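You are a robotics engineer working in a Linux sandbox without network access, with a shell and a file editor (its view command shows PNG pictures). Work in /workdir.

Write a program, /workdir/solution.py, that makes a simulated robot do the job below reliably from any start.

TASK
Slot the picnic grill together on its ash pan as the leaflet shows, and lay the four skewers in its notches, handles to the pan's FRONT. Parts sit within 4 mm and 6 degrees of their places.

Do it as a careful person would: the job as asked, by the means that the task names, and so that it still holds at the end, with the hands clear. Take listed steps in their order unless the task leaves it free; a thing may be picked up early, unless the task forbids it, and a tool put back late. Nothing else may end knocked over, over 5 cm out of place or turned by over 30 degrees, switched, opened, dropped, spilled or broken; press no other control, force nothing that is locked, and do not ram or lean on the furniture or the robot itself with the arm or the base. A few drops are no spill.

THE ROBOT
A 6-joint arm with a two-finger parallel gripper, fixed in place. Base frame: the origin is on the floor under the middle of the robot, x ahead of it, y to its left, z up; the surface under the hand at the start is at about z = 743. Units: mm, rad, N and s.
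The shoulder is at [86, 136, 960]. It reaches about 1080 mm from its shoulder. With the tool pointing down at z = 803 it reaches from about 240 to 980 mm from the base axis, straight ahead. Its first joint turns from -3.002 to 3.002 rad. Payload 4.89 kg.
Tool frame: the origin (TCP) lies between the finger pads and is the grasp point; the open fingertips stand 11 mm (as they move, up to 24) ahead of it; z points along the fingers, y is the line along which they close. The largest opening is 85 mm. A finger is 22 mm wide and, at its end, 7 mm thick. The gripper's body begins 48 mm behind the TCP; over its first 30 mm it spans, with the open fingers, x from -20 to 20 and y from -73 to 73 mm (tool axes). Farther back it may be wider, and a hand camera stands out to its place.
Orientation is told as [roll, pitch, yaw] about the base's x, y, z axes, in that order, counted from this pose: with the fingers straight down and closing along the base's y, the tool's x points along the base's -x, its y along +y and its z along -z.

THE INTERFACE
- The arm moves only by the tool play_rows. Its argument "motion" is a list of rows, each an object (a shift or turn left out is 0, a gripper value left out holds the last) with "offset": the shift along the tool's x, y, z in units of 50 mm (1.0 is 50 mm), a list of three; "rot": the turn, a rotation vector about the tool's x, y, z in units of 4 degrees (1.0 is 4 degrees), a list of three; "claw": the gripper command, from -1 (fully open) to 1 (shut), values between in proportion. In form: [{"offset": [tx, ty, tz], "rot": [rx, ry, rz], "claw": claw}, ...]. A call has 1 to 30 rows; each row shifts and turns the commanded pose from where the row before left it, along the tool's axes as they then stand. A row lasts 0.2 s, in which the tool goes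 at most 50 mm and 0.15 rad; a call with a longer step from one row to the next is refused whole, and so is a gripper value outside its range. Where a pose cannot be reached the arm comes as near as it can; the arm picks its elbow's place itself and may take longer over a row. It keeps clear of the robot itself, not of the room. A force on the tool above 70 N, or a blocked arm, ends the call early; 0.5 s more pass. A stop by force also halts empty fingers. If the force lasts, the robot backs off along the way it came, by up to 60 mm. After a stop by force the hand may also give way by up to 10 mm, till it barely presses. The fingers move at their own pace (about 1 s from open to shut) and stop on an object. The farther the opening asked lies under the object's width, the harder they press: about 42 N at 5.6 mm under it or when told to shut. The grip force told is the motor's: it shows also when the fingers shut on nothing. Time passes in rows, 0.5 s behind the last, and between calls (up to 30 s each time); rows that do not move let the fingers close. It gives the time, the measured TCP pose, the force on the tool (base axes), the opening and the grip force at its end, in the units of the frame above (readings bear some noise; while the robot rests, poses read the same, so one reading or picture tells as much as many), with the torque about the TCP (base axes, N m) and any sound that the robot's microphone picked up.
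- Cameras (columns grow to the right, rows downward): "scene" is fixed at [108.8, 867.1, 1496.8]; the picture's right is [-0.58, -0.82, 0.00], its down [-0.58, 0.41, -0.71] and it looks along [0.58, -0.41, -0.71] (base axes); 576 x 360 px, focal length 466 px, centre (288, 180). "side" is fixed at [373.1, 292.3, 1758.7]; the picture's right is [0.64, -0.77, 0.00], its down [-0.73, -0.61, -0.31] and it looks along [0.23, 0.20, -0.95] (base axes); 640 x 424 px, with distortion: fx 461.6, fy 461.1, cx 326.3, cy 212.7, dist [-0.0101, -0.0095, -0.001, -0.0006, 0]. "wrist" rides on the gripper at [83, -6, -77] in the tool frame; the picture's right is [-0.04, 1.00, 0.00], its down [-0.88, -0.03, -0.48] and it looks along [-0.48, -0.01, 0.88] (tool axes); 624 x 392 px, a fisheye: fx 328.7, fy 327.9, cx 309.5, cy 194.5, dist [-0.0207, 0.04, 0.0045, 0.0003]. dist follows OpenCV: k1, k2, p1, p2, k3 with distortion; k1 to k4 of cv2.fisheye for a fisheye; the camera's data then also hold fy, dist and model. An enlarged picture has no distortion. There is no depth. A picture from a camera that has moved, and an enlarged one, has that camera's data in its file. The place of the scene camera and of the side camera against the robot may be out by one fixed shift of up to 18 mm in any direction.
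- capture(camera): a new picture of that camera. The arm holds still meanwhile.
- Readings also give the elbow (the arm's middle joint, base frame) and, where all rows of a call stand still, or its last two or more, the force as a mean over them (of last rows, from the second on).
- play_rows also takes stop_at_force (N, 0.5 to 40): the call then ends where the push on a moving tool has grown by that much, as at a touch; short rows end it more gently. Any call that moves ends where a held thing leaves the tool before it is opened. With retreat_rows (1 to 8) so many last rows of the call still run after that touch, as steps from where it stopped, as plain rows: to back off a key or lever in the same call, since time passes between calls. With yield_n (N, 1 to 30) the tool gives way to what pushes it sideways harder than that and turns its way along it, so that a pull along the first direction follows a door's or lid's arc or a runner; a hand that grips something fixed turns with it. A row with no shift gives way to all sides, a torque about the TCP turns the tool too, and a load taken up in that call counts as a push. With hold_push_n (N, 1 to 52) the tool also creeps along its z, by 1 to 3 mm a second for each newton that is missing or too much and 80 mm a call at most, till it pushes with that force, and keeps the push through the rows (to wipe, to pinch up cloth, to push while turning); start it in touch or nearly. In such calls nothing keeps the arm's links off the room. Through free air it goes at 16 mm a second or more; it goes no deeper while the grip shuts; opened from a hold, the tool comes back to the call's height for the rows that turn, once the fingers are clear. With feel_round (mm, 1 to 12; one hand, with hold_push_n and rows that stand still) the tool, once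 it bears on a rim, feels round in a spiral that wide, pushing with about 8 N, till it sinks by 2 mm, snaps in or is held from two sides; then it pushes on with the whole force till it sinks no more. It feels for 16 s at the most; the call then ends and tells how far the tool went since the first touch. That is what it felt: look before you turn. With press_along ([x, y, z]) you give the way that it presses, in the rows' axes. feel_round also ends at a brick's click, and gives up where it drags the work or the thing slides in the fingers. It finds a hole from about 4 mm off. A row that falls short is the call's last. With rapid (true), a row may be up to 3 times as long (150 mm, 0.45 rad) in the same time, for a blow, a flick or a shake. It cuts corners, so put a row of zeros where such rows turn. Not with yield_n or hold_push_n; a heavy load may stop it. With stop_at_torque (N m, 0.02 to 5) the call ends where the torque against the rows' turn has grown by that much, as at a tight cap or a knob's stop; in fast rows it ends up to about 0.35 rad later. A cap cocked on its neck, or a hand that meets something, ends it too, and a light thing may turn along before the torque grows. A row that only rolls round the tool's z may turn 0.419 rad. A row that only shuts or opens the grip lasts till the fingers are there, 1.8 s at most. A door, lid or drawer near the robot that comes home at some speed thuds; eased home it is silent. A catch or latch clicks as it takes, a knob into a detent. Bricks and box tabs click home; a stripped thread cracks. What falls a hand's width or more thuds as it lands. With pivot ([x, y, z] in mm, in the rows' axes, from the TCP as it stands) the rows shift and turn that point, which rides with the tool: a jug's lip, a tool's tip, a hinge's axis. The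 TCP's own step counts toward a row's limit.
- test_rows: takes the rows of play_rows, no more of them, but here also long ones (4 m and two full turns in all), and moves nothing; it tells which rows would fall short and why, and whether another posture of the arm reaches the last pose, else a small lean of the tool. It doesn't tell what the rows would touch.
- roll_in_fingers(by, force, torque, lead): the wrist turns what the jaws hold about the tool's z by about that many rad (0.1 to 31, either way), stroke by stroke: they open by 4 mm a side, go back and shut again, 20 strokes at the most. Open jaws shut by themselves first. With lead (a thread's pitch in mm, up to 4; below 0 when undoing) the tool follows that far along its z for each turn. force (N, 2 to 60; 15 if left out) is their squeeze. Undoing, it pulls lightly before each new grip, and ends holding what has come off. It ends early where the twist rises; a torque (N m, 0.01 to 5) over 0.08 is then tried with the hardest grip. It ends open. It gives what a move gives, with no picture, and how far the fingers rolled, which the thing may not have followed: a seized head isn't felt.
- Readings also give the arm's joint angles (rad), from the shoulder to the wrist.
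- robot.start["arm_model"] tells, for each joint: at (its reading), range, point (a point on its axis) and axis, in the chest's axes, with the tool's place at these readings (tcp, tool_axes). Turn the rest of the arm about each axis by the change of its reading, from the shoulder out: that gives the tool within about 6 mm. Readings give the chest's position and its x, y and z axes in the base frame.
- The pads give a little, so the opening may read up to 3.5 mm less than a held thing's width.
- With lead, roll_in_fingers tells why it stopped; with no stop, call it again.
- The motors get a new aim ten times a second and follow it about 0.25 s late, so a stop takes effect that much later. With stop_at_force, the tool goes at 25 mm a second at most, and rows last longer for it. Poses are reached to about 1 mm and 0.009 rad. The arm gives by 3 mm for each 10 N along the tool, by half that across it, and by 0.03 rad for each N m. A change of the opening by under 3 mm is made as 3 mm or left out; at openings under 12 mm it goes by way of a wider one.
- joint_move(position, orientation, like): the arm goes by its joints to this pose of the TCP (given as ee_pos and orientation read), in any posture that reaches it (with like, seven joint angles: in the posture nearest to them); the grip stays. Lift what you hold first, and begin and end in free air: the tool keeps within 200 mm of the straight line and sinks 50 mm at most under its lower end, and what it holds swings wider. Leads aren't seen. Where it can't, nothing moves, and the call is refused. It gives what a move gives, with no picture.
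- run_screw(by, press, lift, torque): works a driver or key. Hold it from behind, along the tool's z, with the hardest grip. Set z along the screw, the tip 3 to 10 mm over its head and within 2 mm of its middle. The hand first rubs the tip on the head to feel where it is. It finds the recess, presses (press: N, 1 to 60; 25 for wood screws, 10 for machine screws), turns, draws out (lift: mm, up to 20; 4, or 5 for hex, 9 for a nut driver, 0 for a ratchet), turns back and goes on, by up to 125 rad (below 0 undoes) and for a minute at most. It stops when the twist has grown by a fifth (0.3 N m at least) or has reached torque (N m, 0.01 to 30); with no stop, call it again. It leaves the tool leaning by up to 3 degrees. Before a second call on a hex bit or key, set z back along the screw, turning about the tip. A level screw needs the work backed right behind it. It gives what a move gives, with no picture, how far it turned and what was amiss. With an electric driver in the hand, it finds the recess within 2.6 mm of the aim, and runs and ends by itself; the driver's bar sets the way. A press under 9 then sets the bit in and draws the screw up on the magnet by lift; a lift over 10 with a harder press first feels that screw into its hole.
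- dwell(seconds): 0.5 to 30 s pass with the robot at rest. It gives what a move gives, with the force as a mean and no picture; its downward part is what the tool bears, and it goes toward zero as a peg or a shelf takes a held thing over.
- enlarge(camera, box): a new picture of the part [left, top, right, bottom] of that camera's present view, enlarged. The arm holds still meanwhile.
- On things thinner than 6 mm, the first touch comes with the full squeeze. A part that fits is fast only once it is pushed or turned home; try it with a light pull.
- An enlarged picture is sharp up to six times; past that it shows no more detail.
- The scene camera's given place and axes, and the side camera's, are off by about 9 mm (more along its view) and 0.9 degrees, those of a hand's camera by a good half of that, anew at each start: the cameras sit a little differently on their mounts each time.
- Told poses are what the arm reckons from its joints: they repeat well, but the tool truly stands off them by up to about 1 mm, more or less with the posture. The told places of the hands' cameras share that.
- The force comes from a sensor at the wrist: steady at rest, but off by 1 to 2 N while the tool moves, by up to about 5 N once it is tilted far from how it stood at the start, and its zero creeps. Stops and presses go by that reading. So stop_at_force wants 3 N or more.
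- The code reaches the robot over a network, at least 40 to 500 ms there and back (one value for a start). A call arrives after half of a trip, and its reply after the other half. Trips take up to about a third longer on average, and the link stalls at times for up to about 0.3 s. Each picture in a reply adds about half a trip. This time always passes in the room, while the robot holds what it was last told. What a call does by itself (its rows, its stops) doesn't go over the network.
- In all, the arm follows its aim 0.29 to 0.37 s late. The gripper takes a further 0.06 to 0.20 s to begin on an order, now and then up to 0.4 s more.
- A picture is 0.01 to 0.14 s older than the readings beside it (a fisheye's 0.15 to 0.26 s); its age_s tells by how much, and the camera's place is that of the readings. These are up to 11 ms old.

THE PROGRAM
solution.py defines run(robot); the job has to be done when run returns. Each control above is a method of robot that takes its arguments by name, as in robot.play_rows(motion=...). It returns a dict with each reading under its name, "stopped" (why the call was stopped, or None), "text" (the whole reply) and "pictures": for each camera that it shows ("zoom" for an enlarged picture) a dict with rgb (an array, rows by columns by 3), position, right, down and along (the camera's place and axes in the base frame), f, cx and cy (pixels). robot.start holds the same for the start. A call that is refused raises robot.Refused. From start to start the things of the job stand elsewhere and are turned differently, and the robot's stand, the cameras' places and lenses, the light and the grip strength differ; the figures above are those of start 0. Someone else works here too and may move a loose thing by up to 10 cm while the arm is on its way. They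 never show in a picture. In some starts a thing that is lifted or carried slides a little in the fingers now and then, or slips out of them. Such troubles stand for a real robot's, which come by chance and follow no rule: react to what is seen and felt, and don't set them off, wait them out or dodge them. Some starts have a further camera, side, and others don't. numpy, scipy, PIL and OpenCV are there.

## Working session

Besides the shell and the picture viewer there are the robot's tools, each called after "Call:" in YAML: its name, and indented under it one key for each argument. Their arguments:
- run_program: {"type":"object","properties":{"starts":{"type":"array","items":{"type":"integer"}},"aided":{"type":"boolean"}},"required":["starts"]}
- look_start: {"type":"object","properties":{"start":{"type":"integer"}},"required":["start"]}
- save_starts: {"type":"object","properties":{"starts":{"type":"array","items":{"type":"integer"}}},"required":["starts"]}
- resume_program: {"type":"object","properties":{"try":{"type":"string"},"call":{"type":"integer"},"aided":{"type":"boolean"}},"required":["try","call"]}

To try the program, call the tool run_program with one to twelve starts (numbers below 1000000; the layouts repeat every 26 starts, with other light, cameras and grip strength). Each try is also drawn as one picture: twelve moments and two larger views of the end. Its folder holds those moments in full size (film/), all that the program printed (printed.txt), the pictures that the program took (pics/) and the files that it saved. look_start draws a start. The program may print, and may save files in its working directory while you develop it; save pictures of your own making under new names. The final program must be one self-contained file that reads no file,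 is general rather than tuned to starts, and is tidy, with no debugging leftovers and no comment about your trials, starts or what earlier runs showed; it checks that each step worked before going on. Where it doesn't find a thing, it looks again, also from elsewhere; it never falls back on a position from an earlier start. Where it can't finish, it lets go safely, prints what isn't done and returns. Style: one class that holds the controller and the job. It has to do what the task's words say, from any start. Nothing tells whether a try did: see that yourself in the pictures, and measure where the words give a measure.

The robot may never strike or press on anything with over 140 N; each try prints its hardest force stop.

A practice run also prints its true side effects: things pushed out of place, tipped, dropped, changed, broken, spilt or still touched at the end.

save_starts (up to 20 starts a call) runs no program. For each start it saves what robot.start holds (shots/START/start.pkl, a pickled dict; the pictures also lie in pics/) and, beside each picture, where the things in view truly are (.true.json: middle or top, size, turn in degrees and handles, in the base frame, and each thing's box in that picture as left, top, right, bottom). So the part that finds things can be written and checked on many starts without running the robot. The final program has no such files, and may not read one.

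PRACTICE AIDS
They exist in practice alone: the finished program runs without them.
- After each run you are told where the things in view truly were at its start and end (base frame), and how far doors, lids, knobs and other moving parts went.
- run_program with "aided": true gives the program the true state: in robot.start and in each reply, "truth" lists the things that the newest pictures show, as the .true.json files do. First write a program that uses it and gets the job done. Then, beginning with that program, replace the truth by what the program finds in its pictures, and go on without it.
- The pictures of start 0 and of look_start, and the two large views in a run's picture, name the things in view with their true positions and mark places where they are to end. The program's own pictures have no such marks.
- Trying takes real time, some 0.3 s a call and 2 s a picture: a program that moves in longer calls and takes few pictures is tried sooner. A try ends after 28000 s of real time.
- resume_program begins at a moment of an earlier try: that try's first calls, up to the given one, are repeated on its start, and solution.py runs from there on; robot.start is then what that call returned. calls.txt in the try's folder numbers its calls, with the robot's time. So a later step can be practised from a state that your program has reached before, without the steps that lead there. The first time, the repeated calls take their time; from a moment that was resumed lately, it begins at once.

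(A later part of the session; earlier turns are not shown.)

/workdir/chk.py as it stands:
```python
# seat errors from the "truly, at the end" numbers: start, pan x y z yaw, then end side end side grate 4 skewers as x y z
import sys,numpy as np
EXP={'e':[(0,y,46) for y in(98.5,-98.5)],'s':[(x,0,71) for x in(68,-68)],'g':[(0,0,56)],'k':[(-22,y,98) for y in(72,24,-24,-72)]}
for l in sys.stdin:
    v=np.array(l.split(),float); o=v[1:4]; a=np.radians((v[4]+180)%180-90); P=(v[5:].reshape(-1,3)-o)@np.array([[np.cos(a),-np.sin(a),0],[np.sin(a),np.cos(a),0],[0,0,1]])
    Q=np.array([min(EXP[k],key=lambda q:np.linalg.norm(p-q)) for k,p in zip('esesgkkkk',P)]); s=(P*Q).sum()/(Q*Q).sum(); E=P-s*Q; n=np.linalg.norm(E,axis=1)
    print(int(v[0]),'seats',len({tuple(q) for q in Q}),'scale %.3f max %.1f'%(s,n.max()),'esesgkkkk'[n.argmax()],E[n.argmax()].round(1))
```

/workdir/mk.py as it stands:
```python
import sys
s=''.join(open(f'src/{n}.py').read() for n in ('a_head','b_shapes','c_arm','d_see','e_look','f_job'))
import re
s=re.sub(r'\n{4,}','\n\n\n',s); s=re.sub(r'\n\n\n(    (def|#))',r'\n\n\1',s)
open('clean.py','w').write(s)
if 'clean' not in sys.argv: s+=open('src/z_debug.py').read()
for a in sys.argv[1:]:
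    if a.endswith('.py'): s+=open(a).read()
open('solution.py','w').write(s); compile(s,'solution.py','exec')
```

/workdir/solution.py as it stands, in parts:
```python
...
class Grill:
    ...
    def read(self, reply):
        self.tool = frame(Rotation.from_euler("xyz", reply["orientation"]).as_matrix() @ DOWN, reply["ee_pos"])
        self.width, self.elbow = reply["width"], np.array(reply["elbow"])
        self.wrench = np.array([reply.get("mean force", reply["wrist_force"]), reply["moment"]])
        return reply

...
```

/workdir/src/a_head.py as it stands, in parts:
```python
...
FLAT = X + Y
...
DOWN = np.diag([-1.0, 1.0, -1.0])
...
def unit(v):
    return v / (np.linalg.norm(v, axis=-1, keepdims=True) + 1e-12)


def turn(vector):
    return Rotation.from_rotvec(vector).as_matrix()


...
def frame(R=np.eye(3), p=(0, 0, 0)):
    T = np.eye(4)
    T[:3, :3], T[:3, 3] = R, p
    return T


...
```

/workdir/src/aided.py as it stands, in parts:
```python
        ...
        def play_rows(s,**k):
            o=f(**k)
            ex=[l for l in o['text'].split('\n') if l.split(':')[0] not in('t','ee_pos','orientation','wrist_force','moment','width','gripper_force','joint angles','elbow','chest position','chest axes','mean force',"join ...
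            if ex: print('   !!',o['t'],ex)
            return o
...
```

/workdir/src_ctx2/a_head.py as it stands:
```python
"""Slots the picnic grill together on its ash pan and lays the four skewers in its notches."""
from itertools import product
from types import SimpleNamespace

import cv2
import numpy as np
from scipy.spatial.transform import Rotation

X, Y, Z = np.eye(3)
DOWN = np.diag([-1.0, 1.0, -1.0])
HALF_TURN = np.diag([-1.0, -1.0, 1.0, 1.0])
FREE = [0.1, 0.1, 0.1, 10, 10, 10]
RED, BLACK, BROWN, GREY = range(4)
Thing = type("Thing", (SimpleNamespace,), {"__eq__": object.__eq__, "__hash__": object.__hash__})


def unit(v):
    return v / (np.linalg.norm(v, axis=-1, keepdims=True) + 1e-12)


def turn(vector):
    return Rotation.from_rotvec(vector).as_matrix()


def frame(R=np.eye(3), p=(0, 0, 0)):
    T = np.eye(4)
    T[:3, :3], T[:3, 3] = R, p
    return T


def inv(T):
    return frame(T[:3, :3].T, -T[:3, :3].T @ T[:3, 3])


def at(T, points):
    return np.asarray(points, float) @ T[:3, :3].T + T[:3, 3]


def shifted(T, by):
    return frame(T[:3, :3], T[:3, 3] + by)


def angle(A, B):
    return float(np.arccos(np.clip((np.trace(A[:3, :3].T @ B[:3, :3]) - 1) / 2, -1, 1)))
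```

Call:
run_program:
  starts: [462,463,465,466,467,468,469,472]

```text
start 462: the program ran to its end; ended at 943 s after 361 calls; force stops 0; side effects: none; picture: runs/062_start462/film.png
truly, at the start (base frame, mm): steel ash pan middle [622.0, 383.0, 750.0], turned -80.0 degrees; black end plate middle [555.0, 768.0, 801.0], turned 8.0 degrees; red side plate middle [566.0, 659.0, 776.0], turned -167.0 degrees; black end plate middle [564.0, 707.0, 801.0], turned -172.0 degrees; red side plate middle [577.0, 597.0, 776.0], turned -167.0 degrees; fire grate middle [629.0, -8.0, 755.0], turned -174.0 degrees; flat skewer middle [607.0, 191.0, 754.0], turned -84.0 degrees; flat skewer middle [611.0, 155.0, 754.0], turned -84.0 degrees; flat skewer middle [615.0, 119.0, 754.0], turned -84.0 degrees; flat skewer middle [619.0, 83.0, 754.0], turned -84.0 degrees; plate rack middle [568.0, 676.0, 748.0], turned -82.0 degrees
truly, at the end (base frame, mm): steel ash pan middle [622.0, 383.0, 750.0], turned -80.0 degrees; black end plate middle [605.0, 481.0, 796.0], turned 10.0 degrees; red side plate middle [555.0, 372.0, 821.0], turned 100.0 degrees; black end plate middle [639.0, 285.0, 796.0], turned -170.0 degrees; red side plate middle [690.0, 395.0, 821.0], turned -80.0 degrees; fire grate middle [623.0, 383.0, 806.0], turned -80.0 degrees; flat skewer middle [588.0, 451.0, 849.0], turned -80.0 degrees; flat skewer middle [597.0, 403.0, 849.0], turned -81.0 degrees; flat skewer middle [605.0, 356.0, 849.0], turned -80.0 degrees; flat skewer middle [612.0, 308.0, 849.0], turned -80.0 degrees; picnic grill leaflet middle [923.0, 354.0, 864.0], turned -96.0 degrees; plate rack middle [568.0, 676.0, 748.0], turned -82.0 degrees;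 skewer board middle [620.0, 66.0, 742.0], turned -84.0 degrees
The grill is built and the four skewers lie in its notches.

start 463: the program ran to its end; ended at 1002 s after 383 calls; force stops 0; side effects: none; picture: runs/062_start463/film.png
truly, at the start (base frame, mm): steel ash pan middle [746.0, 179.0, 752.0], turned -93.0 degrees; black end plate middle [791.0, 573.0, 804.0], turned -1.0 degrees; red side plate middle [799.0, 447.0, 779.0], turned 15.0 degrees; black end plate middle [801.0, 508.0, 803.0], turned -178.0 degrees; red side plate middle [772.0, 395.0, 779.0], turned 179.0 degrees; fire grate middle [712.0, -210.0, 758.0], turned 178.0 degrees; flat skewer middle [725.0, 0.0, 757.0], turned -91.0 degrees; flat skewer middle [717.0, -31.0, 757.0], turned -87.0 degrees; flat skewer middle [703.0, -80.0, 757.0], turned -93.0 degrees; flat skewer middle [723.0, -109.0, 757.0], turned -91.0 degrees
truly, at the end (base frame, mm): steel ash pan middle [746.0, 179.0, 752.0], turned -93.0 degrees; black end plate middle [751.0, 277.0, 799.0], turned -3.0 degrees; red side plate middle [813.0, 175.0, 824.0], turned 87.0 degrees; black end plate middle [740.0, 80.0, 799.0], turned 177.0 degrees; red side plate middle [677.0, 182.0, 824.0], turned 87.0 degrees; fire grate middle [746.0, 178.0, 809.0], turned 87.0 degrees; flat skewer middle [723.0, 204.0, 851.0], turned -93.0 degrees; flat skewer middle [727.0, 251.0, 851.0], turned -92.0 degrees; flat skewer middle [719.0, 106.0, 851.0], turned -92.0 degrees; flat skewer middle [722.0, 156.0, 851.0], turned -93.0 degrees; plate rack middle [790.0, 480.0, 751.0], turned -91.0 degrees; picnic grill leaflet middle [1108.0, 174.0, 867.0], turned -115.0 degrees; skewer board middle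 [722.0, -126.0, 745.0], turned -91.0 degrees
truly, parts that move: brown carton back wall turns from 90 (shut) to 0 (open) degrees: 178 at the start, 178 to 178 on the way, 178 at the end; brown carton back bottom flap turns from 90 (shut) to 0 (open) degrees: 0 at the start, 0 to 0 on the way, 0 at the end
The grill is built and the four skewers lie in its notches.

start 465: the program ran to its end; ended at 873 s after 354 calls; force stops 0; side effects: none; picture: runs/062_start465/film.png
truly, at the start (base frame, mm): steel ash pan middle [550.0, 216.0, 758.0], turned -90.0 degrees; black end plate middle [576.0, 631.0, 807.0], turned -11.0 degrees; red side plate middle [553.0, 510.0, 783.0], turned 169.0 degrees; black end plate middle [564.0, 569.0, 807.0], turned -11.0 degrees; red side plate middle [541.0, 448.0, 783.0], turned 169.0 degrees; fire grate middle [572.0, -147.0, 763.0], turned -175.0 degrees; flat skewer middle [543.0, 45.0, 760.0], turned -77.0 degrees; flat skewer middle [558.0, 4.0, 763.0], turned -85.0 degrees; flat skewer middle [561.0, -30.0, 763.0], turned -85.0 degrees; flat skewer middle [564.0, -63.0, 763.0], turned -86.0 degrees; skewer board middle [566.0, -78.0, 751.0], turned -85.0 degrees; picnic grill leaflet middle [887.0, 241.0, 873.0], turned -91.0 degrees
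truly, at the end (base frame, mm): steel ash pan middle [550.0, 216.0, 758.0], turned -90.0 degrees; black end plate middle [550.0, 311.0, 802.0], turned 0.0 degrees; red side plate middle [485.0, 216.0, 826.0], turned 90.0 degrees; black end plate middle [550.0, 121.0, 802.0], turned 180.0 degrees; red side plate middle [616.0, 215.0, 826.0], turned -90.0 degrees; fire grate middle [550.0, 216.0, 812.0], turned 90.0 degrees; flat skewer middle [527.0, 239.0, 852.0], turned -90.0 degrees; flat skewer middle [528.0, 285.0, 852.0], turned -90.0 degrees; flat skewer middle [528.0, 146.0, 852.0], turned -90.0 degrees; flat skewer middle [529.0, 193.0, 852.0], turned -90.0 degrees; plate rack middle [559.0, 543.0, 756.0], turned -101.0 degrees; picnic grill leaflet middle [887.0, 241.0, 873.0], turned -91.0 degrees; skewer board middle [566.0, -78.0, 751.0], turned -85.0 degrees
The grill is built and the four skewers lie in its notches.

start 466: the program ran to its end; ended at 966 s after 371 calls; force stops 0; side effects: none; picture: runs/062_start466/film.png
truly, at the start (base frame, mm): steel ash pan middle [615.0, 450.0, 765.0], turned -79.0 degrees; black end plate middle [561.0, 877.0, 817.0], turned 9.0 degrees; red side plate middle [581.0, 748.0, 792.0], turned 9.0 degrees; black end plate middle [571.0, 811.0, 817.0], turned 9.0 degrees; red side plate middle [591.0, 682.0, 792.0], turned -171.0 degrees; fire grate middle [667.0, 75.0, 771.0], turned -170.0 degrees; flat skewer middle [636.0, 257.0, 769.0], turned -80.0 degrees; flat skewer middle [641.0, 224.0, 769.0], turned -80.0 degrees; flat skewer middle [647.0, 191.0, 769.0], turned -78.0 degrees; flat skewer middle [653.0, 158.0, 769.0], turned -80.0 degrees; skewer board middle [655.0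, 143.0, 758.0], turned -80.0 degrees
truly, at the end (base frame, mm): steel ash pan middle [616.0, 451.0, 765.0], turned -79.0 degrees; black end plate middle [595.0, 550.0, 812.0], turned 11.0 degrees; red side plate middle [548.0, 437.0, 838.0], turned 102.0 degrees; black end plate middle [636.0, 352.0, 812.0], turned -169.0 degrees; red side plate middle [684.0, 464.0, 838.0], turned -78.0 degrees; fire grate middle [617.0, 449.0, 823.0], turned 102.0 degrees; flat skewer middle [589.0, 471.0, 866.0], turned -78.0 degrees; flat skewer middle [579.0, 519.0, 866.0], turned -79.0 degrees; flat skewer middle [608.0, 375.0, 866.0], turned -79.0 degrees; flat skewer middle [600.0, 422.0, 866.0], turned -78.0 degrees; picnic grill leaflet middle [930.0, 533.0, 880.0], turned -94.0 degrees; plate rack middle [575.0, 783.0, 764.0], turned -81.0 degrees; skewer board middle [655.0, 143.0, 758.0], turned -80.0 degrees
The grill is built and the four skewers lie in its notches.

start 467: the program ran to its end; ended at 1551 s after 510 calls; force stops 1, the hardest at 104 N; side effects: none; picture: runs/062_start467/film.png
truly, at the start (base frame, mm): steel ash pan middle [542.0, 329.0, 751.0], turned -88.0 degrees; black end plate middle [537.0, 745.0, 804.0], turned 5.0 degrees; red side plate middle [549.0, 614.0, 778.0], turned -175.0 degrees; black end plate middle [543.0, 678.0, 804.0], turned 5.0 degrees; red side plate middle [555.0, 547.0, 778.0], turned -175.0 degrees; fire grate middle [557.0, -45.0, 758.0], turned 1.0 degrees; flat skewer middle [554.0, 132.0, 756.0], turned -89.0 degrees; flat skewer middle [554.0, 100.0, 756.0], turned -89.0 degrees; flat skewer middle [555.0, 68.0, 756.0], turned -89.0 degrees; flat skewer middle [555.0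, 36.0, 756.0], turned -89.0 degrees
truly, at the end (base frame, mm): steel ash pan middle [542.0, 329.0, 751.0], turned -88.0 degrees; black end plate middle [537.0, 431.0, 799.0], turned 2.0 degrees; red side plate middle [471.0, 325.0, 825.0], turned 92.0 degrees; black end plate middle [545.0, 226.0, 799.0], turned -178.0 degrees; red side plate middle [611.0, 331.0, 825.0], turned -88.0 degrees; fire grate middle [542.0, 328.0, 809.0], turned 93.0 degrees; flat skewer middle [522.0, 253.0, 853.0], turned -88.0 degrees; flat skewer middle [519.0, 303.0, 853.0], turned -88.0 degrees; flat skewer middle [518.0, 353.0, 853.0], turned -88.0 degrees; flat skewer middle [515.0, 402.0, 853.0], turned -87.0 degrees; plate rack middle [546.0, 650.0, 749.0], turned -85.0 degrees; picnic grill leaflet middle [893.0, 356.0, 865.0], turned -108.0 degrees
The grill is built and the four skewers lie in its notches.

start 468: the program ran to its end; ended at 2828 s after 796 calls; force stops 0; side effects: none; picture: runs/062_start468/film.png
truly, at the start (base frame, mm): steel ash pan middle [692.0, 452.0, 762.0], turned -81.0 degrees; black end plate middle [623.0, 859.0, 814.0], turned -173.0 degrees; red side plate middle [612.0, 725.0, 789.0], turned 162.0 degrees; black end plate middle [632.0, 791.0, 814.0], turned -173.0 degrees; red side plate middle [650.0, 654.0, 789.0], turned -173.0 degrees; fire grate middle [700.0, 70.0, 767.0], turned 5.0 degrees; flat skewer middle [637.0, 273.0, 748.0], turned -85.0 degrees; flat skewer middle [687.0, 212.0, 765.0], turned -85.0 degrees; flat skewer middle [690.0, 181.0, 765.0], turned -85.0 degrees; flat skewer middle [693.0, 149.0, 765.0], turned -85.0 degrees; skewer board middle [694.0, 134.0, 754.0],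 turned -85.0 degrees
truly, at the end (base frame, mm): steel ash pan middle [692.0, 452.0, 762.0], turned -81.0 degrees; black end plate middle [677.0, 554.0, 810.0], turned 9.0 degrees; red side plate middle [763.0, 462.0, 836.0], turned -81.0 degrees; black end plate middle [708.0, 350.0, 810.0], turned -171.0 degrees; red side plate middle [623.0, 441.0, 836.0], turned -81.0 degrees; fire grate middle [693.0, 451.0, 820.0], turned -81.0 degrees; flat skewer middle [665.0, 473.0, 864.0], turned -81.0 degrees; flat skewer middle [682.0, 374.0, 864.0], turned -81.0 degrees; flat skewer middle [673.0, 423.0, 864.0], turned -82.0 degrees; flat skewer middle [658.0, 522.0, 864.0], turned -81.0 degrees; picnic grill leaflet middle [986.0, 498.0, 875.0], turned -86.0 degrees; plate rack middle [636.0, 757.0, 760.0], turned -83.0 degrees
The grill is built and the four skewers lie in its notches.

start 469: the program ran to its end; ended at 1114 s after 429 calls; force stops 0; side effects: none; picture: runs/062_start469/film.png
truly, at the start (base frame, mm): steel ash pan middle [639.0, 414.0, 755.0], turned -84.0 degrees; black end plate middle [584.0, 855.0, 805.0], turned -1.0 degrees; red side plate middle [587.0, 736.0, 780.0], turned 19.0 degrees; black end plate middle [583.0, 791.0, 805.0], turned -1.0 degrees; red side plate middle [581.0, 666.0, 780.0], turned 179.0 degrees; fire grate middle [641.0, 50.0, 761.0], turned -178.0 degrees; flat skewer middle [635.0, 230.0, 762.0], turned -88.0 degrees; flat skewer middle [645.0, 199.0, 762.0], turned -89.0 degrees; flat skewer middle [637.0, 165.0, 762.0], turned -88.0 degrees; flat skewer middle [649.0, 138.0, 762.0], turned -89.0 degrees
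truly, at the end (base frame, mm): steel ash pan middle [640.0, 414.0, 755.0], turned -84.0 degrees; black end plate middle [630.0, 510.0, 800.0], turned 6.0 degrees; red side plate middle [574.0, 407.0, 825.0], turned 96.0 degrees; black end plate middle [650.0, 318.0, 800.0], turned -174.0 degrees; red side plate middle [707.0, 420.0, 825.0], turned 96.0 degrees; fire grate middle [640.0, 413.0, 810.0], turned 96.0 degrees; flat skewer middle [615.0, 435.0, 851.0], turned -84.0 degrees; flat skewer middle [611.0, 482.0, 851.0], turned -84.0 degrees; flat skewer middle [627.0, 341.0, 851.0], turned -84.0 degrees; flat skewer middle [621.0, 388.0, 851.0], turned -84.0 degrees; picnic grill leaflet middle [976.0, 488.0, 870.0], turned -96.0 degrees; plate rack middle [581.0, 740.0, 753.0], turned -91.0 degrees; skewer board middle [639.0, 117.0, 749.0], turned -88.0 degrees
The grill is built and the four skewers lie in its notches.

start 472: the program ran to its end; ended at 2414 s after 691 calls; force stops 0; side effects: none; picture: runs/062_start472/film.png
truly, at the start (base frame, mm): steel ash pan middle [659.0, 314.0, 751.0], turned -101.0 degrees; black end plate middle [704.0, 728.0, 805.0], turned -5.0 degrees; red side plate middle [692.0, 593.0, 778.0], turned 175.0 degrees; black end plate middle [698.0, 659.0, 805.0], turned -5.0 degrees; red side plate middle [685.0, 524.0, 778.0], turned 175.0 degrees; fire grate middle [648.0, -62.0, 757.0], turned -4.0 degrees; flat skewer middle [662.0, 117.0, 755.0], turned -94.0 degrees; flat skewer middle [660.0, 85.0, 755.0], turned -94.0 degrees; flat skewer middle [682.0, 66.0, 755.0], turned 86.0 degrees; flat skewer middle [655.0, 20.0, 755.0], turned -94.0 degrees; skewer board middle [654.0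, 4.0, 743.0], turned -94.0 degrees
truly, at the end (base frame, mm): steel ash pan middle [659.0, 314.0, 751.0], turned -101.0 degrees; black end plate middle [639.0, 211.0, 800.0], turned 169.0 degrees; red side plate middle [588.0, 328.0, 826.0], turned -101.0 degrees; black end plate middle [680.0, 416.0, 800.0], turned -11.0 degrees; red side plate middle [730.0, 299.0, 826.0], turned 79.0 degrees; fire grate middle [660.0, 314.0, 810.0], turned 78.0 degrees; flat skewer middle [641.0, 343.0, 855.0], turned -102.0 degrees; flat skewer middle [631.0, 294.0, 855.0], turned -101.0 degrees; flat skewer middle [621.0, 243.0, 855.0], turned -101.0 degrees; flat skewer middle [651.0, 393.0, 855.0], turned -101.0 degrees; plate rack middle [695.0, 630.0, 749.0], turned -95.0 degrees; picnic grill leaflet middle [1014.0, 263.0, 864.0], turned -91.0 degrees
The grill is built and the four skewers lie in its notches.
```

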